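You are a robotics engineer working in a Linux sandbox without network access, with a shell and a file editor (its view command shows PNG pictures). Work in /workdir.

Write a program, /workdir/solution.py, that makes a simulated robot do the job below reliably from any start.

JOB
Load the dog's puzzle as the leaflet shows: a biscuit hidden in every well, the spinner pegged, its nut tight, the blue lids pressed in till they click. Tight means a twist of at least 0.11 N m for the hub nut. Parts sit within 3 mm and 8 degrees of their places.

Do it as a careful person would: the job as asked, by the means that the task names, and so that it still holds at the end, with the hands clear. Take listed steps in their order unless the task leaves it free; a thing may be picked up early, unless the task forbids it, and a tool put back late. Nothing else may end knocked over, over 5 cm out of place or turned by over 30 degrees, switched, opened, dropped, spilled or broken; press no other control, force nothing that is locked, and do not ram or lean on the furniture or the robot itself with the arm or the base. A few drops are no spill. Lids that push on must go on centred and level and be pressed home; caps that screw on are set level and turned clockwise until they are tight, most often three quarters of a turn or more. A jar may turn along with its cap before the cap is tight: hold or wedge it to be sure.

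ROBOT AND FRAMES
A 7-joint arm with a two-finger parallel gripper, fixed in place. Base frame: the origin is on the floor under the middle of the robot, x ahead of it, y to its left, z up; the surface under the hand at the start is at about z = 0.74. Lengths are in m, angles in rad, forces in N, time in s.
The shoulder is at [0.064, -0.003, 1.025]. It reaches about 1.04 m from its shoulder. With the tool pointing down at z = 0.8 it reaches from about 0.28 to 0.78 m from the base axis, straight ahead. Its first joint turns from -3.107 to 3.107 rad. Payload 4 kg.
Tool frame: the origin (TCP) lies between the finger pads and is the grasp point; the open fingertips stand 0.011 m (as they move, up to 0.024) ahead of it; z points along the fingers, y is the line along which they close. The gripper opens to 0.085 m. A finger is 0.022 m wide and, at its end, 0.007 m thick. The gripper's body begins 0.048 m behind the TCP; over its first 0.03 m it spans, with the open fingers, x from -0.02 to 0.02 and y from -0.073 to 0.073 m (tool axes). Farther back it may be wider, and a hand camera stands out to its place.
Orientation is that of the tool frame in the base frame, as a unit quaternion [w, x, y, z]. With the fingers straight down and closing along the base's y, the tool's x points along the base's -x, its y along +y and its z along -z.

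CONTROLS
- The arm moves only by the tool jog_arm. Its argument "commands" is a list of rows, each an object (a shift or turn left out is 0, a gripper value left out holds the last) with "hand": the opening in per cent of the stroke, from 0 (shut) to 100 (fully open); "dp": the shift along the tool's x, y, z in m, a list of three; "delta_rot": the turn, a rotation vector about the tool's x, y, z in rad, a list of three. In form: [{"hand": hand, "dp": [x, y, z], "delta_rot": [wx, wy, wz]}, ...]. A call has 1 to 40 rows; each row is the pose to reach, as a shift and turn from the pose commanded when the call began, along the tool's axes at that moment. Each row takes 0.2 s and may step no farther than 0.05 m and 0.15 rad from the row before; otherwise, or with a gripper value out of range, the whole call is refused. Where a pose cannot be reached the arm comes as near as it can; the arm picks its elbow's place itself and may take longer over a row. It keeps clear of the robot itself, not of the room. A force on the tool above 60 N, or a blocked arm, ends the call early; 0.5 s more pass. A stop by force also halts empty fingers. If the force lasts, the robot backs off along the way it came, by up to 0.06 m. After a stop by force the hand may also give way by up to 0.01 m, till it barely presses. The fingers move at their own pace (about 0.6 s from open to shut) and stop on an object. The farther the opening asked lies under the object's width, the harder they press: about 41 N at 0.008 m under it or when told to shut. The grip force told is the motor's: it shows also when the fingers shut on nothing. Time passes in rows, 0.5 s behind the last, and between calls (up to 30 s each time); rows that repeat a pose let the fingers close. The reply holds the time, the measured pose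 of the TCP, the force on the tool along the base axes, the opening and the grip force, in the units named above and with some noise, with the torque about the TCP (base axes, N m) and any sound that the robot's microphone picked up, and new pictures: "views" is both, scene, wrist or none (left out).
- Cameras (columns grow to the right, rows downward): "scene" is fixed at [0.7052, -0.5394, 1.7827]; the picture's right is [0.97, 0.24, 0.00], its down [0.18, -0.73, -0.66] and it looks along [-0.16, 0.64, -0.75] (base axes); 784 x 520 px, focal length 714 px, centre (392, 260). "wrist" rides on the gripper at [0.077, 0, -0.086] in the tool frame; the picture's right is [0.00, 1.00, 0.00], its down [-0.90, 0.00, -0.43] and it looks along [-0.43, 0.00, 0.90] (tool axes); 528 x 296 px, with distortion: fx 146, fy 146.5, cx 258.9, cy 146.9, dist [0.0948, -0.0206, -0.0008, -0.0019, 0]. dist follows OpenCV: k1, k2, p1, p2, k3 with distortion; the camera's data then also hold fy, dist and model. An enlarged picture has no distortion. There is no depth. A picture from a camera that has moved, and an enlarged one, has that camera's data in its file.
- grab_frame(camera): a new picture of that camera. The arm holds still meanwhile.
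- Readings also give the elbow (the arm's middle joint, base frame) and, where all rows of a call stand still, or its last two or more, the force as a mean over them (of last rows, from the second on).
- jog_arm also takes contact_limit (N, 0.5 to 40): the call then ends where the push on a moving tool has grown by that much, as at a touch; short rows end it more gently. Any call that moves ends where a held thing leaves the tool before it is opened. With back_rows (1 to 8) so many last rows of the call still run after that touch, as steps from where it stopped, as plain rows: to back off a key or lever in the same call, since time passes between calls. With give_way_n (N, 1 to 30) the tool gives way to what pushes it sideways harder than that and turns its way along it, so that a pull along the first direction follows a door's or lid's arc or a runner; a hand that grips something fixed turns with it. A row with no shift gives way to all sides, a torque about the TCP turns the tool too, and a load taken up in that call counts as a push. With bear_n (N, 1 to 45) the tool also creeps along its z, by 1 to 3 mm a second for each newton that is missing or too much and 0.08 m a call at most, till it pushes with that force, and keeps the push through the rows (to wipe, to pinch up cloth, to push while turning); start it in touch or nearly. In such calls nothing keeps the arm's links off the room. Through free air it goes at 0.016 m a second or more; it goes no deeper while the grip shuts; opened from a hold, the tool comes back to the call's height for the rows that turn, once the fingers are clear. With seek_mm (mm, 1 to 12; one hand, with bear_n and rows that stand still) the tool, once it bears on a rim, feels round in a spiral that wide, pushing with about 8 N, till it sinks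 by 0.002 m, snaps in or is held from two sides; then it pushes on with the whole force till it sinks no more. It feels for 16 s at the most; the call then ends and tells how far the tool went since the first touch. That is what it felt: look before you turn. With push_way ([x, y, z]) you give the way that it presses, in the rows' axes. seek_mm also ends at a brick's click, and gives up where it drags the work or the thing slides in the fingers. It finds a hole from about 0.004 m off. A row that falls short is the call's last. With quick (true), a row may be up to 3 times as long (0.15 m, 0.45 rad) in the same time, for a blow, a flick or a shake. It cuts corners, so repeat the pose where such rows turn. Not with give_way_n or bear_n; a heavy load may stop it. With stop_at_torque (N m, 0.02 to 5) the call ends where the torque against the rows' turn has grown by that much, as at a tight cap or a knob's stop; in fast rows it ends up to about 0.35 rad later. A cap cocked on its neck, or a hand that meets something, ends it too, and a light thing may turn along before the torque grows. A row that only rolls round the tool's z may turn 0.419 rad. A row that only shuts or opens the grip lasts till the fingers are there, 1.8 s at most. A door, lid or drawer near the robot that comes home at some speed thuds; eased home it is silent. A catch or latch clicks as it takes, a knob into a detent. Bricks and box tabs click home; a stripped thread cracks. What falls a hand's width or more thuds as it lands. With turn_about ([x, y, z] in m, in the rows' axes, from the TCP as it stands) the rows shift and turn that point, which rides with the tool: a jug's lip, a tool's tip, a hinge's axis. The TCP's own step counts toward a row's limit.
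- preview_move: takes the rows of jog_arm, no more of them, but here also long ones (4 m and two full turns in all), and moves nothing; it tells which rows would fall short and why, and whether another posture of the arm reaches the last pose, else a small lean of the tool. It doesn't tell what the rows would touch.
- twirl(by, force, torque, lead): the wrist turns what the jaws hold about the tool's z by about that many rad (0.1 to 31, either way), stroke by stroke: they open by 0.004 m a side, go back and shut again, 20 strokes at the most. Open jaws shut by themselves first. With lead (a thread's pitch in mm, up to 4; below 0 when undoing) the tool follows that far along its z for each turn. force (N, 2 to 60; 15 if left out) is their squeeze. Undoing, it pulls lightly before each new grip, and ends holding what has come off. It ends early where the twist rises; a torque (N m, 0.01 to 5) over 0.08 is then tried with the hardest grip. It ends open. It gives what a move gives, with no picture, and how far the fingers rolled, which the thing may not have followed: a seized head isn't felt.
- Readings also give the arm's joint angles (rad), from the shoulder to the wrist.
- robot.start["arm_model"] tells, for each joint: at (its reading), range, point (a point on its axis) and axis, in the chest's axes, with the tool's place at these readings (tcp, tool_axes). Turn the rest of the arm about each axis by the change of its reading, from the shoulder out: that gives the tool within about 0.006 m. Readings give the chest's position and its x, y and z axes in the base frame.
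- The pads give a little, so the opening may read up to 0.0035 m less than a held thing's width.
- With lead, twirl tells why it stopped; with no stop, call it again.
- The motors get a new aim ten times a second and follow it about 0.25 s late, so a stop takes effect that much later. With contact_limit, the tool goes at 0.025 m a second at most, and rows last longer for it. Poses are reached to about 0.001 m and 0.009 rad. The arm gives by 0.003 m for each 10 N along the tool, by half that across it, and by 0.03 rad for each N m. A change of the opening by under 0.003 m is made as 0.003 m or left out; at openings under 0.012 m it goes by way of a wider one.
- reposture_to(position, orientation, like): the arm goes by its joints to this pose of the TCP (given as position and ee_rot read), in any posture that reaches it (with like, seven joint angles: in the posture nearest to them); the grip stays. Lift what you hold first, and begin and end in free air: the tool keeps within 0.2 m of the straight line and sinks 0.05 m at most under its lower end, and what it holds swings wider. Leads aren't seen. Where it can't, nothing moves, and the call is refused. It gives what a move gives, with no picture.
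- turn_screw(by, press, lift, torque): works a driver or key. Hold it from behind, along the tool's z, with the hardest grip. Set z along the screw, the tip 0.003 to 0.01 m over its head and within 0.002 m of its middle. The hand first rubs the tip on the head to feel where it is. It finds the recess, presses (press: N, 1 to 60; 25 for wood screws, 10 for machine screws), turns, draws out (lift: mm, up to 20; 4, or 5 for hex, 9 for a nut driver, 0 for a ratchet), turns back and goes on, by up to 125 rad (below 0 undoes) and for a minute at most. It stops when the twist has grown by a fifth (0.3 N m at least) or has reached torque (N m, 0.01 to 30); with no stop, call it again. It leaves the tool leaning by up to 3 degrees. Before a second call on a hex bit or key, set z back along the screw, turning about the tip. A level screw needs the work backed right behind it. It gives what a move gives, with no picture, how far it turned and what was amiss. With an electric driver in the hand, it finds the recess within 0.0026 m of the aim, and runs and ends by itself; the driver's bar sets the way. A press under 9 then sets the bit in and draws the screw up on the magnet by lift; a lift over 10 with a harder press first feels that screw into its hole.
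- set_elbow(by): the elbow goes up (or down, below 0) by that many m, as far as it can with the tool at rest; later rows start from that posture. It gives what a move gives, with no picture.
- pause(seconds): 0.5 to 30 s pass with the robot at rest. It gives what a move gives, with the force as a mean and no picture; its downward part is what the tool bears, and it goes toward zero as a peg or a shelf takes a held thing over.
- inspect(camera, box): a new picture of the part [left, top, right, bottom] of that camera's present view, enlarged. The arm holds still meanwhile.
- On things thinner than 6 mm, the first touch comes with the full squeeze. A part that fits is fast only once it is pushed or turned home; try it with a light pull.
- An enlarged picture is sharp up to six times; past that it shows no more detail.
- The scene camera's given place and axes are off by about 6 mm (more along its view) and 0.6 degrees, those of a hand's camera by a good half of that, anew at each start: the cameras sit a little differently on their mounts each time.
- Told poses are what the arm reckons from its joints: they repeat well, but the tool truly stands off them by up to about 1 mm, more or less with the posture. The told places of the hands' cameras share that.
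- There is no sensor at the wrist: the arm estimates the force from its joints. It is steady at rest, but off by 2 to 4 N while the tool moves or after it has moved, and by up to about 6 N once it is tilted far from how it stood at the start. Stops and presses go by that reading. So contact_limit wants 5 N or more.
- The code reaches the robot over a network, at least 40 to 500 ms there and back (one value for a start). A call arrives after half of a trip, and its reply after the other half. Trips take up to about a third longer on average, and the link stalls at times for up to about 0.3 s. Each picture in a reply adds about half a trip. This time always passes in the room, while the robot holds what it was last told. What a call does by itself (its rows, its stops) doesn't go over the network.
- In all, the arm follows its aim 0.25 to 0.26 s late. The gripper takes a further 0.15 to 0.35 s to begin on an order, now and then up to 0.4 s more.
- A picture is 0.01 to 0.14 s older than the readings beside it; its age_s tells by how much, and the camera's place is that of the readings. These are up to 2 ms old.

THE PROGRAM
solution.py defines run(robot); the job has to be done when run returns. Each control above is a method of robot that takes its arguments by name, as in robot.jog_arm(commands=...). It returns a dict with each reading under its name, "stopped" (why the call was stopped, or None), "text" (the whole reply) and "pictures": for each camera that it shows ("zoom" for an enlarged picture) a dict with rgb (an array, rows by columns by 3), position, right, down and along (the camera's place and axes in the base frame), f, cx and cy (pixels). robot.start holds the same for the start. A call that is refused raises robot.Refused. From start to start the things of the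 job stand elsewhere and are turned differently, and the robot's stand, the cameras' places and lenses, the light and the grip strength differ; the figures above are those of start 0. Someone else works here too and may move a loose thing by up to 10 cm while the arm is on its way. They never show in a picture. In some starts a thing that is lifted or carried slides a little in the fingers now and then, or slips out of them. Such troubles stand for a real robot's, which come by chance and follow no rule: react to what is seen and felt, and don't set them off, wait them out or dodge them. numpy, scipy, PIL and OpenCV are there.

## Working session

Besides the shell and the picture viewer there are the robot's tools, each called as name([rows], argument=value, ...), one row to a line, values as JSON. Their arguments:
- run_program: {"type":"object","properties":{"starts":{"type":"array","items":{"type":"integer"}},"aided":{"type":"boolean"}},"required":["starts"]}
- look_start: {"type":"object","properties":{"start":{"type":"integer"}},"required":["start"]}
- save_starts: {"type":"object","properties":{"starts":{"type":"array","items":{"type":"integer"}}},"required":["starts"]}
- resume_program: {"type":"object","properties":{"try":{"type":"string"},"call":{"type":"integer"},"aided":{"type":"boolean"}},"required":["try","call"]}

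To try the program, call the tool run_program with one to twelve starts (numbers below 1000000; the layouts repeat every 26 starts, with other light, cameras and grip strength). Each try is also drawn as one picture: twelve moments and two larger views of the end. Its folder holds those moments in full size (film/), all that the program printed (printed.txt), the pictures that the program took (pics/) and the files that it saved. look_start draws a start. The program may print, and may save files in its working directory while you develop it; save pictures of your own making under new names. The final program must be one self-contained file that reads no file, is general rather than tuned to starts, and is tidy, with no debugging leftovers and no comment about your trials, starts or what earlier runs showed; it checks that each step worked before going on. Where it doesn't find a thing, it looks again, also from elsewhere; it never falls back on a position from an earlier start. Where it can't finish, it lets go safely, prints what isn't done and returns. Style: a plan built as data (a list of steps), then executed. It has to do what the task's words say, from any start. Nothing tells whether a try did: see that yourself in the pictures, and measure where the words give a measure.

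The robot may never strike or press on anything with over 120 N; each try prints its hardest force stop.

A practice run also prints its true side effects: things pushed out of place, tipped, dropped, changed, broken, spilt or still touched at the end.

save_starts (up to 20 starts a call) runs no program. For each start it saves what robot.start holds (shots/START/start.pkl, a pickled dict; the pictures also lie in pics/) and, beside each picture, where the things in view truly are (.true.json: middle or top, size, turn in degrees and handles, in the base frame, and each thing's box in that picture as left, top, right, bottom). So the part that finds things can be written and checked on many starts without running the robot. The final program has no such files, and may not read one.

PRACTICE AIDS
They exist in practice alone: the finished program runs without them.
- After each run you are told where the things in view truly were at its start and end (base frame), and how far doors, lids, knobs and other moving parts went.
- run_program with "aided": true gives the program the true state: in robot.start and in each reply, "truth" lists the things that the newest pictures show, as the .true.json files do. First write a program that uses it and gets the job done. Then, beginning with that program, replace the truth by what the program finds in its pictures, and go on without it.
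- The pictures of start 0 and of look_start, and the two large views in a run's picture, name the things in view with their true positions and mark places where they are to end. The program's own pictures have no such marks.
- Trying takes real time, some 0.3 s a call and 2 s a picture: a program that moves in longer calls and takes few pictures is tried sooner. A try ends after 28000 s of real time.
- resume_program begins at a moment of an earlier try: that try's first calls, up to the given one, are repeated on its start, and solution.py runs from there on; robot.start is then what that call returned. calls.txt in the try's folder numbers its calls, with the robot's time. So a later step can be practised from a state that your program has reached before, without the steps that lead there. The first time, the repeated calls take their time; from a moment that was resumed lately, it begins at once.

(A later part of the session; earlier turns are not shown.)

```bash
cd /workdir; cat src/30_vision.py
```

```text
# ----------------------------------------------------------------------------------------- pictures and edge fits

DRIFT = 0.4 * MM        # how far the arm's errors may shift a thing from one picture to another


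class Mount:
    """Where a camera sits in the frame that carries it."""

    def __init__(self, frame):
        self.frame = frame


def told_camera(picture):
    frame = pose(picture['position'])
    frame[:3, :3] = Rotation.from_matrix(np.c_[picture['right'], picture['down'], picture['along']]).as_matrix()
    return frame


class View:
    """A picture without distortion. The hand's camera is carried by the tool, the scene camera by the base."""

    def __init__(self, picture, mount, carrier=np.eye(4), hidden_by=()):
        self.rgb = np.asarray(picture['rgb'])
        self.focal = float(picture['f'])
        self.centre = np.array([picture['cx'], picture['cy']], float)
        self.mount, self.carrier = mount, carrier
        smooth = cv2.GaussianBlur(self.rgb.astype(np.float32), (0, 0), 0.8)
        self.planes, self.log = cv2.split(smooth), np.log(smooth + 25)
        self.hand_mask = self.cover(hidden_by, 3)

    def camera(self):
        return self.carrier @ self.mount.frame

    def project(self, points):
        seen = apply(inv(self.camera()), points)
        return self.centre + self.focal * seen[..., :2] / np.maximum(seen[..., 2:], 0.005)

    def scale(self, point):
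        """Pixels for a metre at this point."""
        return self.focal / max(apply(inv(self.camera()), point)[2], 0.02)

    def on_level(self, pixel, z):
        """The point at height z that this pixel shows."""
        camera = self.camera()
        ray = camera[:3, :3] @ np.r_[(np.asarray(pixel) - self.centre) / self.focal, 1]
        return camera[:3, 3] + ray * (z - camera[2, 3]) / ray[2]

    def cover(self, solids, margin=0):
        """The mask of what these convex pieces cover."""
        mask = np.zeros(self.rgb.shape[:2], np.uint8)
        for solid in solids:
            hull = cv2.convexHull(np.clip(self.project(solid), -4000, 4000).round().astype(np.int32))
            cv2.fillConvexPoly(mask, hull, 1)
        return cv2.dilate(mask, np.ones((2 * margin + 1,) * 2, np.uint8))

    def hidden(self, covered_by=()):
        """The mask of the hand and of these pieces."""
        return self.hand_mask | self.cover(covered_by, 3) if len(covered_by) else self.hand_mask

    def channel(self, tint):
        return self.log @ np.array(tint, np.float32)

    def likeness(self, kind):
        """An image that is higher on such a part than round it. The nut's tint alone would favour the spinner."""
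        return self.channel(kind.tint) - (3 * self.channel(SPINNER.tint).clip(0) if kind is NUT else 0)


def sample(image, pixels, outside=np.nan):
    return ndimage.map_coordinates(image, [pixels[..., 1], pixels[..., 0]], order=1, cval=outside, output=float)


def rim_samples(view, frame, rims):
    """Rim points (in frame), their pixels, and the picture's direction across the rim."""
    points, outward = rims[:, :3], rims[:, 3:]
    pixels = view.project(apply(frame, points))
    along = view.project(apply(frame, points + 1e-4 * np.cross(UP, outward))) - pixels
    across = np.c_[along[:, 1], -along[:, 0]] / (norm(along, axis=1)[:, None] + 1e-12)
    away = view.project(apply(frame, points + 1e-4 * outward)) - pixels
    return points, pixels, across * np.sign((across * away).sum(1))[:, None]


def outline_samples(view, frame, solids):
    """The like for the outline of convex pieces, with the directions pointing into them."""
    corners = [view.project(apply(frame, solid)).astype(np.float32) for solid in solids]
    hulls = [cv2.convexHull(c, returnPoints=False).ravel() for c in corners]
    found = []
    for solid, corner, first in zip(solids, corners, hulls):
        second = np.roll(first, -1)
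        step = corner[second] - corner[first]
        length = norm(step, axis=1) + 1e-6
        run = np.r_[0, np.cumsum(length)]
        at = np.linspace(0, run[-1], int(np.clip(run[-1] / 4, 40, 160)), endpoint=False)
        edge = np.searchsorted(run, at, 'right') - 1
        share = ((at - run[edge]) / length[edge])[:, None]
        points = solid[first[edge]] * (1 - share) + solid[second[edge]] * share
        pixels = view.project(apply(frame, points))
        free = np.ones(len(at), bool)
        for other, hull in zip(corners, hulls):
            if other is not corner:
                free &= [cv2.pointPolygonTest(other[hull], (float(u), float(v)), True) < -1 for u, v in pixels]
        found.append((points[free], pixels[free], (np.c_[-step[edge, 1], step[edge, 0]] / length[edge, None])[free]))
    return [np.concatenate(column) for column in zip(*found)]


@dataclass
class Edges:
    """Model points matched to the edges of one picture."""
    view: View
    points: np.ndarray
    across: np.ndarray
    found_at: np.ndarray
    visible: int

    def misses(self, frame):
        return (self.view.project(apply(frame, self.points)) * self.across).sum(1) - self.found_at

    def share(self, frame):
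        return (abs(self.misses(frame)) < max(1.0, 0.35 * MM * self.view.scale(frame[:3, 3]))).sum() / max(self.visible, 30)


def sharpen(view, pixels, across):
    """How far across from these pixels the colour changes fastest: that is where an edge lies, on any ground."""
    offsets = np.arange(-5, 6) / 2
    line = pixels[:, None] + offsets[None, :, None] * across[:, None]
    beside = across[:, None, ::-1] * (1, -1)
    colours = [sample(plane, line - beside, 0) + sample(plane, line + beside, 0) for plane in view.planes]
    change = norm(np.gradient(colours, axis=2), axis=0)
    best = (change * np.exp(-(offsets / 3) ** 2)).argmax(axis=1).clip(1, len(offsets) - 2)
    before, peak, after = (change[np.arange(len(best)), best + k] for k in (-1, 0, 1))
    return offsets[best] + 0.25 * np.clip((before - after) / (before - 2 * peak + after - 1e-9), -1, 1)


def match_edges(view, image, samples, hidden, reach, least, signed=True):
    """Looks across each sample, reach pixels either way, for the steepest rise of the image."""
    points, pixels, across = samples
    offsets = np.arange(-2 * np.ceil(reach), 2 * np.ceil(reach) + 1) / 2
    line = pixels[:, None] + offsets[None, :, None] * across[:, None]
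    visible = sample(hidden, pixels, 1) == 0
    left, right = (sample(image, line + side * across[:, None, ::-1] * (1, -1)) for side in (-1, 1))
    slope = np.gradient(left + right, axis=1)
    slope = np.nan_to_num(slope if signed else abs(slope)) * (sample(hidden, line, 1) == 0)
    peaks = slope > least + 0.75 * abs(left - right)
    peaks[:, 1:-1] &= (slope[:, 1:-1] >= slope[:, :-2]) & (slope[:, 1:-1] > slope[:, 2:])
    peaks[:, [0, -1]] = False
    offset = offsets[np.argmax(peaks * slope * (1 - 0.5 * (offsets / offsets[-1]) ** 2), axis=1)]
    offset = offset + sharpen(view, pixels + offset[:, None] * across, across)
    good = visible & peaks.any(axis=1)
    return Edges(view, points[good], across[good], ((pixels * across).sum(1) + offset)[good], int(visible.sum()))


def board_matcher(view, covered_by=()):
    """A function that matches the board's rims in this picture, for a pose and a reach in m."""
    image = view.channel((0, 0.7, 0.3))

    def match(frame, reach):
        hidden = view.hidden([*covered_by, apply(frame, STUD_SOLID)])
        return match_edges(view, image, rim_samples(view, frame, BOARD_EDGES), hidden,
                           max(2.5, reach * view.scale(frame[:3, 3])), 0.015)
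    return match


def part_matcher(view, kind, floor=0.0):
    """The like for a part's outline above a floor and for the near side of its rims.

    A biscuit may be lighter or darker than the table.
    """
    image = view.likeness(kind)

    def match(frame, reach):
        outline = outline_samples(view, frame, kind.solids)
        samples = [[column[apply(frame, outline[0])[:, 2] > floor] for column in outline]]
        eye = apply(inv(frame), view.camera()[:3, 3])
        for rim in kind.rims if eye[2] > kind.height else ():
            found = rim_samples(view, frame, rim[rim[:, 3:] @ eye > 0])
            over = view.cover([apply(frame, solid) for solid in kind.solids if solid[:, 2].max() > rim[0, 2] + 1 * MM], 2)
            samples.append([column[sample(over, found[1], 1) == 0] for column in found])
        return match_edges(view, image, [np.concatenate(column) for column in zip(*samples)], view.hidden(),
                           max(2.5, reach * view.scale(frame[:3, 3])), 0.01, signed=kind is not BISCUIT)
    return match


def top_matcher(view, kind):
    """The like for the top of a biscuit in a well, which is lighter than the gap round it."""
    image = -view.channel(kind.tint)

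    def match(frame, reach):
        return match_edges(view, image, rim_samples(view, frame, kind.rims[0]), view.hidden(),
                           max(2.5, reach * view.scale(frame[:3, 3])), 0.015)
    return match


def solve(misses, start, spreads, tolerance):
    """Robust Gauss-Newton steps; spreads tell how far each unknown may be expected to lie from zero."""
    x = start.copy()
    slopes = np.stack([misses(x + step) for step in 1e-6 * np.eye(len(x))], axis=1)
    slopes = (slopes - misses(x)[:, None]) / 1e-6
    for _ in range(4):
        miss = misses(x)
        weights = 0.5 / (1 + (miss / tolerance) ** 2)
        x -= np.linalg.solve(slopes.T @ (weights[:, None] * slopes) + np.diag(spreads ** -2.0),
                             slopes.T @ (weights * miss) + x / spreads ** 2)
    return x


def fit_edges(matchers, placing, spreads, reaches):
    """Fits unknowns to edges; placing(unknowns) gives the thing's pose as each picture shows it.

    Returns the unknowns and, for each picture, the share of the visible edges that lie on the model.
    """
    x = np.zeros(len(spreads))
    for reach in reaches:
        frames = placing(x)
        edges = [match(frame, reach) for match, frame in zip(matchers, frames)]
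        x = solve(lambda trial: np.concatenate([e.misses(frame) for e, frame in zip(edges, placing(trial))]),
                  x, spreads, max(0.6, 0.25 * reach * edges[0].view.scale(frames[0][:3, 3])))
    return x, np.array([e.share(frame) for e, frame in zip(edges, placing(x))])


def fit_pose(matchers, guess, spreads, reaches, axes=None):
    """The pose as the last picture shows it, and the shares. The spreads are of a shift and a turn along axes (a pose)."""
    axes = guess if axes is None else axes
    rest = inv(axes) @ guess

    def placing(x):
        frame = axes @ pose(x[:3], x[3:6]) @ rest
        return [shifted(frame, drift) for drift in x[6:].reshape(-1, 3)] + [frame]

    x, shares = fit_edges(matchers, placing, np.r_[spreads, np.full(3 * len(matchers) - 3, DRIFT)], reaches)
    return placing(x)[-1], shares


def fit_mount(views, board):
    """Fits the board's pose along with the camera's place on the hand, which is updated. Returns it and the shares."""
    cameras = [view.camera() for view in views]

    def placing(x):
        return [camera @ inv(camera @ pose(x[6:9], x[9:12])) @ shifted(board @ pose(x[:3], x[3:6]), drift)
                for camera, drift in zip(cameras, x[12:].reshape(-1, 3))]

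    spreads = np.r_[0.02, 0.02, 0.001, 0.003, 0.003, 0.1, [0.005] * 3, [0.01] * 3, [DRIFT] * 3 * len(views)]
    x, shares = fit_edges([board_matcher(view) for view in views], placing, spreads, np.array([10, 7, 5, 3, 2, 1, 1]) * MM)
    views[0].mount.frame = views[0].mount.frame @ pose(x[6:9], x[9:12])
    return board @ pose(x[:3], x[3:6]), shares


class Grid:
    """A square piece of a level plane, as seen from above: rows run along y, columns along x."""

    def __init__(self, middle, half, cell):
        self.corner, self.cell = np.asarray(middle[:2]) - half, cell
        self.size = int(round(2 * half / cell)) + 1
        self.xy = self.corner + cell * np.stack(np.meshgrid(*[np.arange(self.size)] * 2), axis=-1)

    def cells(self, points):
        return (np.asarray(points)[..., :2] - self.corner) / self.cell

    def warp(self, view, image, z, outside=0):
        """The image of a view as it would lie on the plane at height z."""
        camera = inv(view.camera())
        onto = np.c_[camera[:3, 0] * self.cell, camera[:3, 1] * self.cell, apply(camera, np.r_[self.corner, z])]
        lens = np.array([[view.focal, 0, view.centre[0]], [0, view.focal, view.centre[1]], [0, 0, 1]])
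        top = cv2.warpPerspective(image, lens @ onto, (self.size,) * 2, flags=cv2.INTER_LINEAR | cv2.WARP_INVERSE_MAP,
                                  borderMode=cv2.BORDER_REPLICATE if outside is None else cv2.BORDER_CONSTANT,
                                  borderValue=outside or 0)
        if outside is not None:
            steps = np.arange(self.size)
            top[onto[2, 0] * steps + onto[2, 1] * steps[:, None] + onto[2, 2] <= 0] = outside
        return top

    def seen(self, view, z, covered_by=()):
        free = 1 - view.hidden(covered_by)
        return self.warp(view, free.astype(np.float32), z) > 0.99


def board_pattern(cell, yaw):
    """The board from above, light with dark wells on a darker ground."""
    half = int(0.17 / cell)
    grid = Grid((0, 0), half * cell, cell)
    xy = grid.xy @ spin(yaw)[:2, :2]
    beyond = (abs(xy) - BOARD_HALF).max(axis=-1)
    pattern = np.where(beyond < 0, 1.0, 0.0)
    for spot, radius in [(w, 14) for w in SPINNER_WELLS + TRACK_WELLS] + [(w, 17) for w in LID_WELLS] + [(PEG_HOLE, 7)]:
        pattern[norm(xy - np.array(spot) * MM, axis=-1) < radius * MM] = 0
    region = beyond < 0.012
    pattern = (pattern - ndimage.gaussian_filter(pattern, 0.012 / cell)) * region
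    pattern[region] -= pattern[region].mean()
    return pattern.astype(np.float32)


def search_board(view, z, middle, half, covered_by=()):
    """The pose at which the board fits this picture best, and the share of its edges that do."""
    grid = Grid(middle, half, 4 * MM)
    top = grid.warp(view, view.channel((0, 0.7, 0.3)), z, None)
    detail = np.tanh((top - cv2.GaussianBlur(top, (0, 0), 3)) / 0.12) * grid.seen(view, z, covered_by)
    guesses = []
    for yaw in np.arange(0, 2 * np.pi, np.pi / 45):
        score = cv2.filter2D(detail.astype(np.float32), -1, board_pattern(grid.cell, yaw), borderType=cv2.BORDER_CONSTANT)
        _, best, _, (column, row) = cv2.minMaxLoc(score)
        guesses.append((best, pose([*grid.xy[row, column], z], (0, 0, yaw))))
    guesses.sort(key=lambda guess: -guess[0])
    fits = [fit_pose([board_matcher(view, covered_by)], guess, (0.02, 0.02, 0.01, 0.01, 0.01, 0.1),
                     np.array([8, 5, 3, 2, 1]) * MM) for _, guess in guesses[:5]]
    frame, shares = max(fits, key=lambda fit: fit[1][0])
    return frame, shares[0]
```

```bash
cd /workdir; cat src/35_find.py src/36_room.py
```

```text
# -------------------------------------------------------------------------------------------------- finding parts

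BAKED = (1, 0.8, -1)                # the tint that tells a biscuit's top from wood
WHITE = np.array([0.08, 0.06])      # its colour in the room's light


def above(solids, z):
    """What of these convex pieces can hide something at height z."""
    return [np.maximum(solid, (-np.inf, -np.inf, z)) for solid in solids]


def spot_parts(kind, views, grid, level, covered_by):
    """Spots that stand out all round as such a part would, the clearest first."""
    total, count = np.zeros((2, grid.size, grid.size))
    face = level + kind.face
    ring = (kind.radius + (2 if kind is BISCUIT else 4) * MM) / grid.cell * np.array([heading(a)[1::-1] for a in np.arange(12) * np.pi / 6])
    disc = cv2.getStructuringElement(cv2.MORPH_ELLIPSE, (2 * int(0.8 * kind.radius / grid.cell) + 1,) * 2)
    for view in views:
        top = grid.warp(view, view.channel(BAKED) if kind is BISCUIT else view.likeness(kind), face, None)
        seen = ndimage.minimum_filter(grid.seen(view, face), int(min(1.5 * kind.radius, 0.03) / grid.cell))
        seen &= grid.seen(view, face, above(covered_by, face))
        around = np.sort([np.roll(top, tuple(step), (0, 1)) for step in ring.round().astype(int)], axis=0)
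        total += seen * (cv2.filter2D(top, -1, disc / disc.sum()) - around[-6:-2].mean(axis=0))
        count += seen
    score = total / np.maximum(count + 0.5, 1)
    peaks = (score == ndimage.maximum_filter(score, int(2.5 * kind.radius / grid.cell))) & (score > kind.contrast)
    return grid.xy[peaks][np.argsort(-score[peaks])]


def resting(kind, xy, level, tilt=0.0, towards=0.0, twist=0.0):
    """A part that rests on a level with its middle over xy, tipped towards a direction."""
    frame = spin(towards) @ pitch(tilt) @ spin(twist)
    middle = apply(frame, UP * kind.height / 2)
    lowest = apply(frame, np.vstack(kind.solids))[:, 2].min()
    return Part(kind, shifted(frame, (xy[0] - middle[0], xy[1] - middle[1], level - lowest)))


def showing(views, part, covered_by):
    """Those of the views that show this part free of the hand, the picture's border and these pieces."""
    middle = part.middle()
    corners = block((-1, 1), (-1, 1), [0]) * min(0.7 * part.kind.radius, 13 * MM) + middle
    return [view for view in views if sample(view.hidden(), view.project(corners), 1).max() == 0
            and sample(view.cover(above(covered_by, middle[2])), view.project(middle[None]), 1).max() == 0]


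def has_colour(part, views, floor=0.0):
    """Whether the pictures show the part's colour, paler or deeper, where it is taken to be and above a floor."""
    logs = np.vstack([view.log[view.cover(above(part.solids(), floor)) > view.hidden()] for view in views])
    shades = WHITE + np.linspace(0.75, 2, 11)[:, None] * (part.kind.colour - WHITE)
    return len(logs) > 0 and norm(np.median(-np.diff(logs), axis=0) - shades, axis=1).min() < 0.2


def clearest(parts):
    return max(parts, key=lambda part: part.share)


def refit(guess, views, slack, sink, tip, matcher=part_matcher):
    """Fits a part that may lie off the guess by about slack sideways, sink in height and tip in its tilt."""
    kind = guess.kind
    turn = 0.3 if kind.sides or not guess.upright() else 1e-4
    frame, shares = fit_pose([matcher(view, kind) for view in views], guess.pose, (slack, slack, sink, tip, tip, turn),
                             np.r_[np.geomspace(1.3 * slack, 1 * MM, 4), 0.8 * MM], pose(guess.middle()))
    return Part(kind, frame, shares.mean())


def turns_of(part, views):
    """The turns of a part about its own axis that are worth a fit: for the spinner, that which shows its holes."""
    kind = part.kind
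    if kind is not SPINNER:
        yaws = np.arange(0, 2 * np.pi / kind.sides, 0.4) if kind.sides else [0]
        return [Part(kind, part.pose @ spin(yaw)) for yaw in yaws]
    holes = np.vstack([rim[:, :3] - rim[:, 3:] * inward for rim in kind.rims[:2] for inward in (3 * MM, 6 * MM)])
    frames = [part.pose @ spin(yaw) for yaw in np.arange(0, 2 * np.pi, 0.04)]
    points, paleness = np.array([apply(frame, holes) for frame in frames]), 0
    for view in views:
        green = sample(np.where(view.hidden(), np.nan, view.channel(kind.tint)), view.project(points))
        if np.isfinite(green).any():
            paleness += np.nansum(np.nanmedian(green) - green, axis=1)
    return [Part(kind, frames[np.argmax(paleness)])]


def likeliest(guesses, views, count):
    """The few guesses whose outlines stand out best, each shifted to where it does."""
    kind, placed = guesses[0].kind, []
    shifts = np.array([(x, y, 0) for x in range(-24, 25, 3) for y in range(-24, 25, 3)]) * MM
    images = [np.where(view.hidden(), np.nan, view.likeness(kind)) for view in views]
    for guess in guesses:
        scores = 0
        for view, image in zip(views, images):
            points, _, inward = (column[::3] for column in outline_samples(view, guess.pose, kind.solids))
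            pixels = view.project(apply(guess.pose, points) + shifts[:, None])
            step = 2.5 * MM * view.scale(guess.middle()) * inward
            rise = (sample(image, pixels + step) - sample(image, pixels - step)) / kind.contrast
            scores += np.nan_to_num(np.tanh(rise / 2)).mean(axis=1)
        placed.append((scores.max(), guess.moved(pose(shifts[scores.argmax()]))))
    return [guess for _, guess in sorted(placed, key=lambda found: -found[0])[:count]]


def fit_upright(kind, views, xy, level):
    guess = resting(kind, xy, level)
    sink = 4 * MM if kind is BISCUIT else 1 * MM
    if kind is SPINNER:
        guess = refit(guess, views, 12 * MM, sink, 0.002)
    elif kind is not BISCUIT:
        guess = likeliest(turns_of(guess, views), views, 1)[0]
    return clearest(refit(turned, views, 5 * MM, sink, 0.002) for turned in turns_of(guess, views))


def fit_resting(kind, views, xy, level):
    """Fits a part near xy on a level, whether it stands, leans on something or lies."""
    flat = fit_upright(kind, views, xy, level)
    if kind is NUT:
        over = clearest(refit(resting(kind, xy, level, np.pi, way), views, 5 * MM, 1 * MM, 0.002) for way in (0, 0.35, 0.7))
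        flat = max(flat, over, key=lambda part: part.share - 50 * abs(part.bottom() - level) + 0.02 * part.upright())
    if flat.share > 0.8:
        return flat
    ways = np.arange(10) * np.pi / 5
    leaning = [resting(kind, xy, level, 0.4 if kind is BISCUIT else 0.25, way, yaw_of(flat.pose) - way) for way in ways]
    fits = [refit(guess, views, 6 * MM, 3 * MM, 0.25) for guess in leaning]
    if kind is BISCUIT:
        fits += [refit(resting(kind, xy, level, np.pi / 2, way), views, 6 * MM, 1 * MM, 0.01) for way in ways]
    elif kind.tilts:
        lying = [resting(kind, xy, level, tilt, way) for tilt in kind.tilts for way in np.arange(24) * np.pi / 12]
        fits += [refit(guess, views, 3 * MM, 1 * MM, 0.03) for guess in likeliest(lying, views, 8)]
    tipped = refit(clearest(fits), views, 2 * MM, 1 * MM, 0.03)
    if kind is BISCUIT and tilt_of(tipped.pose) > np.pi / 2:
        tipped.pose = tipped.pose @ pose(kind.height * UP, (np.pi, 0, 0))
    return tipped if tipped.share > flat.share + 0.08 and -3 * MM < tipped.bottom() - level < 9 * MM else flat


def find_parts(kind, views, grid, level, covered_by, tipped):
    """Parts of this kind that the pictures show on a level; with tipped, also those that don't stand upright."""
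    found = []
    for rank, xy in enumerate(spot_parts(kind, views, grid, level, covered_by)[:40 if kind is BISCUIT else 12]):
        guess = resting(kind, xy, level)
        near = showing(views, guess, covered_by)
        if near and (kind is PEG or has_colour(guess, near)):
            part = (fit_resting if tipped and rank < 12 else fit_upright)(kind, near, xy, level)
            if part.share > (0.42 if part.upright() else 0.55) and has_colour(part, near):
                found.append(part)
    return found


def fit_held(guess, view, slide, tip):
    """Fits a part given in the tool's frame, which may have slid along the pads and tipped between them."""
    kind = guess.kind
    axes = view.carrier @ pose(apply(guess.pose, guess.handle.waist * UP))
    frame, shares = fit_pose([part_matcher(view, kind)], view.carrier @ guess.pose,
                             (max(slide, 1 * MM), 1 * MM, slide, 0.003, tip, 0.05 if kind.sides else 1e-4),
                             np.geomspace(max(slide, 2 * MM), 0.8 * MM, 5), axes)
    return Part(kind, inv(view.carrier) @ frame, shares[0], guess.handle)


def find_slide(held, view):
    """The part in the fingers, however it has slid or tipped there."""
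    waist = pose(apply(held.pose, held.handle.waist * UP))
    found = fit_held(held, view, 3 * MM, 0.05)
    if found.share > 0.8:
        return found
    other = clearest(fit_held(held.moved(waist @ pose((x * MM, 0, z * MM), (0, tip, 0)) @ inv(waist)), view, 4 * MM, 0.15)
                     for x, z in ((0, 0), (0, 6), (-5, 3), (5, 3)) for tip in (0, -0.3, 0.3))
    return other if other.share > found.share + 0.08 else found


# ------------------------------------------------------------------------------------------------------ obstacles

REDNESS, LIGHTNESS = (1, -1, 0), (0.4, 0.4, 0.2)


def outside(*beyond):
    """The distance from a body, given how far a point lies beyond each of its bounds; below zero inside."""
    return norm(np.clip(beyond, 0, None), axis=0) + np.max(beyond, axis=0).clip(None, 0)


@dataclass
class Slab:
    """A wall, or a card that leans back. Its frame stands in the middle of its foot, with x pointing out of it."""
    foot: np.ndarray
    half_length: float
    slope: float

    def distances(self, points):
        x, y, z = apply(inv(self.foot), points).T
        ahead, beside = x * np.sin(self.slope) + z * np.cos(self.slope), abs(y) - self.half_length
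        return outside(ahead, beside)

    def solid(self):
        back, top = -0.3 * np.cos(self.slope), 0.3 * np.sin(self.slope)
        return apply(self.foot, [(x, y, z) for x, z in ((0, 0), (back, top)) for y in (-self.half_length, self.half_length)])


def slope_of(views, foot, half_length):
    """The slope at which the pictures agree on what is printed behind a foot line; upright where they never do."""
    along, up = np.meshgrid(np.arange(-half_length, half_length, 3 * MM), np.arange(0.02, 0.17, 3 * MM))
    lights = [np.where(view.hidden(), np.nan, view.channel(LIGHTNESS)) for view in views]
    best = (0.45, np.pi / 2)
    for slope in np.radians(np.arange(40, 85, 1.5)):
        points = apply(foot, np.stack([-up * np.cos(slope), along, up * np.sin(slope)], axis=-1))
        faces = [sample(light, view.project(points)) for view, light in zip(views, lights)]
        faces = [face - ndimage.gaussian_filter(face, 3, truncate=2) for face in faces]
        pairs = np.hstack([np.array([a.ravel(), b.ravel()]) for a, b in combinations(faces, 2)])
        pairs = pairs[:, np.isfinite(pairs).all(axis=0)]
        if pairs.shape[1] > 500 and pairs.std() > 0.04:
            best = max(best, (np.corrcoef(pairs)[0, 1], slope))
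    return best[1]


def find_slabs(views, board):
    """Walls and cards, from the long straight lines at which the table gives way to something pale in all pictures."""
    table = board[2, 3] - BOARD_THICKNESS
    grid = Grid(board[:3, 3], 0.66, 3 * MM)
    tops = [[np.where(grid.seen(view, table, [board_solid(board)]), grid.warp(view, view.channel(tint), table), np.nan)
             .astype(np.float32) for tint in (REDNESS, LIGHTNESS)] for view in views]
    middle = (grid.size - 1) / 2
    lines = []
    for degrees in np.arange(0, 360):
        turn = cv2.getRotationMatrix2D((middle, middle), float(degrees), 1)
        steps = []
        for top in tops:
            red, light = (cv2.warpAffine(image, turn, image.shape, flags=cv2.INTER_NEAREST, borderValue=np.nan) for image in top)
            steps.append(np.minimum(np.roll(red, -2, 1) - np.roll(red, 2, 1), np.roll(light, 5, 1) - np.roll(light, -5, 1) + 0.05))
        step = np.nan_to_num(np.fmin.reduce(steps)).clip(0, 0.2)[:, :int(middle)]
        step[:, :6] = 0
        column = step.sum(axis=0).argmax()
        rows = ndimage.binary_closing(ndimage.binary_opening(step[:, column] > 0.07, np.ones(4)), np.ones(25))
        runs, count = ndimage.label(rows)
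        if count:
            run = np.flatnonzero(runs == np.bincount(runs)[1:].argmax() + 1)
            offset = (np.array([column, run.mean(), middle]) - middle) * grid.cell
            foot = pose([*board[:2, 3], table], (0, 0, np.radians(degrees))) @ pose(offset)
            lines.append((step[run, column].sum(), foot, len(run) * grid.cell / 2))
    slabs = []
    for _, foot, half_length in sorted(lines, key=lambda found: -found[0]):
        if half_length > 0.13 and all(slab.distances(foot[None, :3, 3])[0] > 0.03 for slab in slabs):
            slope = slope_of(views, foot, half_length)
            slabs.append(Slab(foot, half_length + (0.015 if slope < np.pi / 2 else 0.2), slope))
    return slabs


def find_jars(views, board):
    """Open jars as (x, y, radius, top), from their pale rims, which line up in the pictures at the right height."""
    table = board[2, 3] - BOARD_THICKNESS
    grid = Grid(board[:3, 3], 0.66, 3 * MM)
    distance = np.hypot(*np.mgrid[-15:16, -15:16]) * grid.cell
    on, off = (np.exp(-((abs(distance - 0.024) - away) / 0.003) ** 2) for away in (0, 0.009))
    ring = on / on.sum() - off / off.sum()
    levels = table + np.arange(0.08, 0.15, 0.004)
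    scores = []
    for level in levels:
        ridges = [cv2.morphologyEx(grid.warp(view, view.channel((-0.3, 0, 1)), level, None), cv2.MORPH_TOPHAT, np.ones((5, 5)))
                  .clip(0, 0.15) * grid.seen(view, level) for view in views]
        scores.append(np.sort([cv2.filter2D(ridge, -1, ring) for ridge in ridges], axis=0)[-2])
    best, level = np.max(scores, axis=0), levels[np.argmax(scores, axis=0)]
    peaks = (best == ndimage.maximum_filter(best, 31)) & (best > 0.05)
    return [(x, y, 0.036, top + 0.005) for (x, y), top in zip(grid.xy[peaks], level[peaks])]
```

```bash
cd /workdir; cat src/40_arm.py src/45_plan.py
```

```text
# ------------------------------------------------------------------------------------------------------------ arm

SHOULDER = np.array([0.06, 0.0, 1.025])
UPPER_ARM, FOREARM, HAND_LENGTH = 0.4208, 0.3143, 0.3095
STROKE = 0.085
JOINT_LOWS = np.array([-3.0, -2.1, -3.0, 0.15, -3.0, 0.2, -2.85])
JOINT_HIGHS = np.array([3.0, 2.1, 3.0, 2.45, 3.0, 1.98, 2.85])
CAMERA_MOUNT = pose((0.0768, 0, -0.0863)) @ pitch(-0.4448) @ spin(np.pi / 2)


def azimuth(place):
    return np.arctan2(place[1] - SHOULDER[1], place[0] - SHOULDER[0])


def radius_of(place):
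    return norm(place[:2] - SHOULDER[:2])


def joints_for(tool):
    """The joint angles for this pose of the tool, with the elbow up."""
    wrist = tool[:3, 3] - HAND_LENGTH * tool[:3, 2] - SHOULDER
    bend = np.clip((wrist @ wrist - UPPER_ARM ** 2 - FOREARM ** 2) / (2 * UPPER_ARM * FOREARM), -1, 1)
    base, elbow = np.arctan2(wrist[1], wrist[0]), np.arccos(bend)
    lift = np.arctan2(norm(wrist[:2]), wrist[2]) - np.arctan2(FOREARM * np.sin(elbow), UPPER_ARM + FOREARM * bend)
    hand = (spin(base) @ pitch(lift + elbow)).T @ tool
    return np.array([base, lift, 0, elbow, -np.arctan2(hand[1, 2], hand[0, 2]), tilt_of(hand), np.arctan2(hand[2, 1], hand[2, 0])])


def posture(tool):
    """The like, or None if the pose is out of reach."""
    joints = joints_for(tool)
    return joints if (joints > JOINT_LOWS).all() and (joints < JOINT_HIGHS).all() else None


def tool_at(joints):
    frame = pose(SHOULDER, (0, 0, joints[0]))
    for (bend, twist), length in zip(joints[1:].reshape(3, 2), (UPPER_ARM, FOREARM, HAND_LENGTH)):
        frame = frame @ pitch(bend) @ pose(length * UP, -twist * UP)
    return frame @ spin(np.pi)


def sweep(start, end):
    """The tool's poses on the way from one posture to another."""
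    count = int(np.ceil(abs(end - start) @ (40, 40, 20, 30, 15, 15, 9))) + 1
    return [tool_at(start + (end - start) * share) for share in np.arange(1, count + 1) / count]


def line(start, end, step, turn_step=0.12):
    """Poses on the straight way from start to end, without the start."""
    way = inv(start) @ end
    turn = turn_of(way)
    count = int(np.ceil(max(norm(way[:3, 3]) / step, norm(turn) / turn_step, 1)))
    return [start @ pose(way[:3, 3] * share, turn * share) for share in np.arange(1, count + 1) / count]


class Arm:
    """The robot's controls in terms of poses. It keeps the pose last commanded (aim) and the one read (tool)."""

    def __init__(self, robot):
        self.robot = robot
        self.lens = robot.start['pictures']['wrist']
        self.mount = Mount(CAMERA_MOUNT)
        self.clicks = 0
        self.note(robot.start)
        self.aim = self.tool

    def note(self, reply):
        w, x, y, z = reply['ee_rot']
        self.tool = pose(reply['position'], Rotation.from_quat([x, y, z, w]).as_rotvec())
        self.joints = np.array(reply['joint angles'])
        self.gap = reply['finger_gap']
        self.force = np.array(reply['force'])
        self.text = reply['text']
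        self.stopped = reply['stopped'] or ('out of reach' if 'out of reach' in self.text else None)
        self.clicks += any(line.startswith('heard') and ('snap' in line or 'click' in line) for line in self.text.splitlines())

    def jog(self, poses, gap=None, **options):
        """Runs through these poses; returns whether it got to the end."""
        for first in range(0, len(poses), 40):
            steps = [inv(self.aim) @ p for p in poses[first:first + 40]]
            rows = [{'dp': step[:3, 3].tolist(), 'delta_rot': turn_of(step).tolist()} for step in steps]
            if gap is not None:
                rows = [{**row, 'hand': float(np.clip(100 * gap / STROKE, 0, 100))} for row in rows]
            self.note(self.robot.jog_arm(commands=rows, **options))
            self.aim = self.tool if self.stopped else self.aim @ steps[-1]
            if self.stopped:
                return False
        return True

    def move(self, target, step=0.02, gap=None, **options):
        return self.jog(line(self.aim, target, step) + [target] * 2, gap, **options)

    def bear(self, force, poses=()):
        """Goes down till it pushes with this force, and runs through the poses while it does."""
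        self.jog([*poses] or [self.aim] * 2, bear_n=force, push_way=(-self.aim[2, :3]).tolist())
        self.aim = shifted(self.aim, UP * (self.tool - self.aim)[2, 3])

    def open_to(self, gap):
        self.jog([self.aim] * 3, gap)

    def swing(self, joints):
        """Goes to a posture by the joints, or else along the way that the tool takes then. Returns whether it got there."""
        target = tool_at(joints)
        x, y, z, w = Rotation.from_matrix(target[:3, :3]).as_quat()
        try:
            self.note(self.robot.reposture_to(position=target[:3, 3].tolist(), orientation=[w, x, y, z], like=joints.tolist()))
        except self.robot.Refused:
            return self.jog(sweep(joints_for(self.aim), joints))
        self.aim = self.tool if self.stopped else target
        return not self.stopped

    def twirl(self, **options):
        self.note(self.robot.twirl(**options))
        self.aim = self.tool

    def rest(self, seconds=0.5):
        self.note(self.robot.pause(seconds=seconds))

    def look(self, points=None, most_zoom=5.0):
        """An enlarged picture of the hand's camera that takes in these points, or all that it sees."""
        size = np.array(self.lens['rgb'].shape[1::-1], float)
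        middle, zoom = size / 2, 1.0
        if points is not None:
            seen = apply(inv(self.tool @ self.mount.frame), points)
            rays = np.c_[np.clip(seen[:, :2] / np.maximum(seen[:, 2:], 0.01), -1.6, 1.6), np.ones(len(seen))]
            lens = np.array([[self.lens['f'], 0, self.lens['cx']], [0, self.lens['fy'], self.lens['cy']], [0, 0, 1]])
            pixels = cv2.projectPoints(rays, np.zeros(3), np.zeros(3), lens, np.asarray(self.lens['dist']))[0][:, 0]
            low, high = pixels.min(axis=0).clip(0, size), pixels.max(axis=0).clip(0, size)
            middle, zoom = (low + high) / 2, np.clip((size / (high - low + 1)).min(), 1, most_zoom)
        half = size / zoom / 2
        middle = middle.clip(half, size - half)
        box = np.r_[middle - half, middle + half].round().astype(int).tolist()
        picture = self.robot.inspect(camera='wrist', box=box)['pictures']['zoom']
        carrier = told_camera(picture) @ inv(CAMERA_MOUNT)
        carrier[:3, 3] = self.tool[:3, 3]
        return View(picture, self.mount, carrier, [apply(carrier, solid) for solid in hand_solids(self.gap)])


# ------------------------------------------------------------------------------------------------- ways and grips

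TRAVEL = 0.085          # how high over the table parts are carried: above all that the board may hold
PLAY = 6 * MM           # between each open finger and the part
BODY_RADIUS = 0.17      # of the robot's own base, with a margin
LEANS = np.r_[0, np.arange(-0.75, -0.1, 0.15), np.arange(0.15, 1.0, 0.1)]
YAWS = np.arange(36) * np.pi / 18


class Room:
    """What is known to stand on the table."""

    def __init__(self, board):
        middle = board[:3, 3]
        outward = heading(azimuth(middle))
        self.board = board
        self.place = board if board[:3, 1] @ outward > 0 else board @ spin(np.pi)       # y points away from the robot
        self.home = middle - max(0.12, radius_of(middle) - 0.5) * outward + 0.297 * UP  # in free air
        self.near_edge = -np.inf    # in the frame of that place; nothing nearer to the robot is on the table
        self.slabs, self.jars, self.loose = [], [], []
        self.bumps = []     # places at which the arm was stopped on its way
        self.seated = {}    # for each seat, the part in it, in the board's frame
        self.free = []      # spots from which parts were taken, each with a cost for the doubt that it is flat

    @property
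    def table(self):
        return self.board[2, 3] - BOARD_THICKNESS

    def at_home(self, joints):
        """The tool's pose at the place in free air, with the wrist rolled much as in this posture."""
        return tool_pose(self.home, azimuth(self.home) + np.clip(joints[6], -2.7, 2.7))

    def parts_in_board(self):
        return [part.moved(self.board) for part in self.seated.values()]

    def on_board(self, part):
        return (abs(apply(inv(self.board), part.middle())[:2]) < BOARD_HALF).all()

    def across(self, part):
        return apply(inv(self.place), part.middle())[1]

    def in_bounds(self, part):
        return self.across(part) > self.near_edge and radius_of(part.middle()) > BODY_RADIUS + 0.1

    def level_under(self, part):
        """The height of what a part stands on: the table's or the board's if it is near that."""
        levels = np.array([self.table, self.board[2, 3]])
        level = levels[abs(levels - part.bottom()).argmin()]
        return level if abs(level - part.bottom()) < 3 * MM else max(part.bottom(), self.table)

    def big_solids(self):
        jars = [lathe((r / MM, self.table / MM), (r / MM, top / MM)) + (x, y, 0) for x, y, r, top in self.jars]
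        return [board_solid(self.board)] + [slab.solid() for slab in self.slabs] + jars

    def posts(self, without):
        """Upright cylinders (x, y, radius, top) round the robot's base, the jars, the stud and the parts, with a margin."""
        solids = [apply(self.board, STUD_SOLID)]
        for part in [part for part in self.loose if not self.on_board(part)] + self.parts_in_board():
            if without is None or not part.is_at(without):
                solids += part.solids()
        posts = [(*SHOULDER[:2], BODY_RADIUS, SHOULDER[2])] + [(x, y, 8 * MM, z + 8 * MM) for x, y, z in self.bumps]
        posts += [(x, y, radius + 8 * MM, top + 8 * MM) for x, y, radius, top in self.jars]
        for solid in solids:
            middle = solid.mean(axis=0)[:2]
            posts.append((*middle, norm(solid[:, :2] - middle, axis=1).max() + 2 * MM, solid[:, 2].max() + 2 * MM))
        return posts

    @staticmethod
    def margin(slab, part):
        """How far to keep from a wall or card: a part that lies closer to it shows that there is room."""
        return min(8 * MM, slab.distances(np.vstack(part.solids())).min()) if part else 8 * MM

    def clearance(self, tools, balls, without=None, floor=0.0):
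        """For each pose of the tool, how far the balls that it carries keep from everything and from a floor."""
        points = np.concatenate([apply(tool, balls[:, :3]) for tool in tools])
        radii = np.tile(balls[:, 3], len(tools))
        x, y, z = apply(inv(self.board), points).T
        distances = [outside(abs(x) - BOARD_HALF[0], abs(y) - BOARD_HALF[1], z) - 2 * MM]
        distances += [slab.distances(points) - self.margin(slab, without) for slab in self.slabs]
        distances += [outside(norm(points[:, :2] - (x, y), axis=1) - radius, points[:, 2] - top)
                      for x, y, radius, top in self.posts(without)]
        distances.append(points[:, 2] - self.table - np.where(radii > 0.02, max(floor, 0.02), floor or -1))
        return (np.min(distances, axis=0) - radii).reshape(len(tools), -1).min(axis=1)

    def rise(self, frame):
        """The way straight up that takes a part from this pose to the height for travel."""
        return UP * max(self.table + TRAVEL - frame[2, 3], 0.015)

    def costs(self, tools, gap, rise, without=None):
        """How awkward it is to work at each of these poses and to rise from it; infinite where it can't be done."""
        clearance = self.clearance(tools, hand_balls(gap), without)
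        costs = np.where(clearance < 0, np.inf, (1 - clearance.clip(0, 0.012) / 0.012) ** 2)
        for index in np.flatnonzero(clearance >= 0):
            costs[index] += strain(tools[index], rise)
        return costs


def strain(tool, rise):
    """How awkward this pose and the way up from it are for the arm."""
    low, high = posture(tool), posture(shifted(tool, rise))
    if low is None or high is None or abs(low - high).max() > 1:
        return np.inf
    lean = np.pi - tilt_of(tool)
    return 3 * lean ** 2 + 4 * max(0, 0.7 - high[3]) ** 2 + 0.02 * low[6] ** 2 + max(0, abs(low[6]) - 2.3) ** 2


def lean_on(hold):
    """How far the fingers lean against the axis of a part that they hold like this."""
    return np.pi - tilt_of(hold)


def grip_at(part, yaw, lean, floor=0.0):
    """The tool's pose for gripping a part: the low corners of the pads reach down as far as is safe."""
    spot = apply(part.pose, part.handle.waist * UP)
    lowest = part.bottom() + (7 if part.kind is BISCUIT and not part.upright() else 3) * MM
    spot[2] = max(spot[2] - part.handle.reach, lowest, floor + 2.1 * MM)
    across = -7 * MM * np.clip(lean / 0.35, -1, 1)
    spot[2] += (11 * MM - abs(across)) * abs(np.sin(lean))
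    return tool_pose(spot, yaw, lean) @ pose((-across, 0, -fingertip(part.handle.width)))


def grip_yaws(part):
    """The directions in which the pads lie flat on the part."""
    if np.sin(tilt_of(part.pose)) < 0.13:
        return YAWS
    return np.arctan2(part.pose[1, 2], part.pose[0, 2]) + np.array([0, np.pi, -0.2, 0.2, np.pi - 0.2, np.pi + 0.2])


def best_seating(room, held, seat):
    """The cost and the tool's pose of the best way to bring a held part to a seat."""
    kind = held.kind
    if lean_on(held.pose) > kind.most_lean or (kind is NUT and norm(held.pose[:2, 3]) > 2 * MM):
        return np.inf, None
    yaws = np.arange(4) * np.pi / 2 if kind is SLIDER else YAWS
    tips = (0, -0.3, 0.3) if kind is BISCUIT else (0,)
    about = pose(held.middle())
    tools = [seat @ spin(yaw) @ inv(held.pose) @ about @ pitch(tip) @ inv(about) for tip in tips for yaw in yaws]
    costs = room.costs(tools, held.handle.width + PLAY, room.rise(seat)) + np.repeat(np.abs(tips) * 5, len(yaws))
    if kind is SPINNER:
        costs[1:] += 1.5
    return costs.min(), tools[costs.argmin()]


def best_grip(room, part, seat=None, leans=LEANS):
    """The cost and the tool's pose of the best grip on a part that is to go to a seat, if need be by way of a new grip."""
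    floor = room.board[2, 3] if room.on_board(part) else room.table
    tools = [grip_at(part, yaw, lean, floor) for lean in leans for yaw in grip_yaws(part)]
    costs = room.costs(tools, part.handle.width + 2 * PLAY, room.rise(part.pose), part)
    best, known = (np.inf, None), {}
    for index in np.argsort(costs):
        if costs[index] >= best[0]:
            break
        held = part.moved(inv(tools[index]))
        alike = index if part.kind in (SPINNER, SLIDER) else tuple(held.pose[:3, 2].round(2))
        if alike not in known:
            known[alike] = 0 if seat is None else min(best_seating(room, held, seat)[0], 8 + 8 * lean_on(held.pose) ** 2)
        cost = costs[index] + known[alike] + 10 * abs(held.pose[1, 2])
        if cost < best[0]:
            best = (cost, tools[index])
    return best


def best_rest(room, held):
    """The tool's pose that stands a held part on a free spot as upright as can be, where it is easy to grip again."""
    balls, best = np.vstack([hand_balls(held.handle.width + PLAY), held_balls(held)]), (np.inf, None)
    for spot, doubt in room.free:
        turns = [tool_pose((0, 0, 0), yaw, lean) for lean in LEANS for yaw in YAWS[::3]]
        parts = [held.moved(turn) for turn in turns]
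        tools = [shifted(turn, spot - (*part.middle()[:2], part.bottom())) for turn, part in zip(turns, parts)]
        costs = room.costs(tools, held.handle.width + PLAY, room.rise(pose(spot))) + doubt
        costs += [tilt_of(part.pose) * 20 + abs(part.pose[:3, 2] @ heading(azimuth(spot))) * 2 for part in parts]
        costs += 3 * min(best_grip(room, resting(held.kind, spot, spot[2]), leans=[0])[0], 3)
        costs[[lowest_of(tool, balls) < spot[2] - 2.5 * MM for tool in tools]] = np.inf
        costs[room.clearance(tools, held_balls(held)) < 0] = np.inf
        if costs.min() < best[0]:
            best = (costs.min(), tools[costs.argmin()])
    return best[1]


def touch_at(spot, yaw, lean):
    """The tool's pose that has the lowest edge of the shut fingers on a spot, or the middle of their tips."""
    return tool_pose(spot, yaw, lean) @ pose((np.sign(lean) * 11 * MM, 0, -fingertip(0)))


def best_stroke(room, part, strokes, lift=0.0):
    """The easiest of these strokes on a part, each a pose of the shut fingers and a way from there."""
    costs = sum(room.costs([shifted(tool, share * way + lift * UP) for tool, way in strokes], 0, room.rise(part.pose), part)
                for share in (0, 1))
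    if costs.min() == np.inf:
        raise Trouble(f'the {part.kind.name} is out of reach')
    return strokes[costs.argmin()]


def best_drag(room, part):
    """The stroke that drags a part by its top into the open, or else towards the robot."""
    corners = np.vstack(part.solids())
    top = corners[corners[:, 2] > corners[:, 2].max() - 1 * MM].mean(axis=0)
    ways = 0.03 * np.array([heading(yaw) for yaw in YAWS])
    openness = room.clearance([pose(way) for way in ways], held_balls(part), part).clip(None, 0.025)
    way = ways[np.argmax(openness - 0.1 * ways @ heading(azimuth(top)))]
    return best_stroke(room, part, [(touch_at(top + way / 6, yaw, lean), way) for yaw in YAWS for lean in LEANS])


def best_push(room, biscuit, sunk):
    """The stroke that pushes a biscuit over that stands on edge in a well. Only a leaning finger gets into a sunk one."""
    spot = np.r_[biscuit.middle()[:2], room.board[2, 3] + (-5 if sunk else 3) * MM]
    for off in (0, 0.4, 0.8):
        ways = np.arctan2(biscuit.pose[1, 2], biscuit.pose[0, 2]) + np.array([off, -off, np.pi + off, np.pi - off])
        strokes = [(touch_at(spot - 9.5 * MM * heading(way), way + np.pi * (lean > 0), lean), 16 * MM * heading(way))
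                   for way in ways for lean in np.array([-1, 1]) * (0.55 if sunk else 0.05)]
        with suppress(Trouble):
            return best_stroke(room, biscuit, strokes, 10 * MM if sunk else 0)
    raise Trouble('the biscuit is out of reach')


def held_balls(held):
    """Balls that cover a part in the hand."""
    if held is None:
        return np.zeros((0, 4))
    points = np.vstack([solid[::4] for solid in held.solids()])
    return np.c_[points, np.full(len(points), 2 * MM)]


def lowest_of(tool, balls):
    return (apply(tool, balls[:, :3])[:, 2] - balls[:, 3]).min()


def find_way(room, start, goal, balls):
    """Postures that lead from one pose of the tool to another clear of everything, as low as that can be done."""
    ends = [joints_for(start), posture(goal)]
    if ends[1] is None:
        raise Trouble('the place is out of reach')
    nodes = list(ends)
    for tool, joints in zip((start, goal), ends):
        inward = -heading(azimuth(tool[:3, 3]))
        nodes += [posture(shifted(tool, rise * UP + back * inward))
                  for rise, back in ((0.04, 0), (0.04, 0.03), (0.11, 0.03), (0.11, 0.12), (0.2, 0.1))]
        nodes.append(posture(room.at_home(joints)))
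    nodes = [node for node in nodes if node is not None]
    floor = TRAVEL - 0.015
    least = min(4 * MM, room.clearance([start, goal], balls, floor=floor).min() - 1 * MM)
    lengths = np.array([[0.3 + norm((a - b) * (1, 1, 1, 1, 0.4, 0.4, 0.2)) for a in nodes] for b in nodes])
    while True:
        totals, before = dijkstra(lengths, indices=0, return_predecessors=True)
        if not np.isfinite(totals[1]):
            raise Trouble('there is no clear way')
        way = [1]
        while way[0]:
            way.insert(0, before[way[0]])
        legs = [sweep(nodes[a], nodes[b]) for a, b in zip(way, way[1:])]
        blocked = [index for index, leg in enumerate(legs) if room.clearance(leg, balls, floor=floor).min() < least]
        if not blocked:
            return [nodes[index] for index in way[1:]]
        for index in blocked:
            lengths[way[index], way[index + 1]] = np.inf


def vantage(room, point, height, yaws, lean, aside=0.0):
    """A pose in free air that has the hand's camera this high over a point and so far aside, or near to that."""
    options = []
    for share in np.arange(0, 1.01, 0.1):
        place = np.r_[(1 - share) * point[:2] + share * room.home[:2], point[2] + height]
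        for yaw in yaws:
            tool = tool_pose(place, yaw, lean)
            options.append((share, shifted(tool, place + aside * heading(yaw) - (tool @ CAMERA_MOUNT)[:3, 3])))
    shares, tools = zip(*options)
    costs = room.costs(tools, STROKE, 0 * UP) + 3 * np.array(shares)
    if costs.min() == np.inf:
        raise Trouble('there is no room to look from')
    return tools[costs.argmin()]
```

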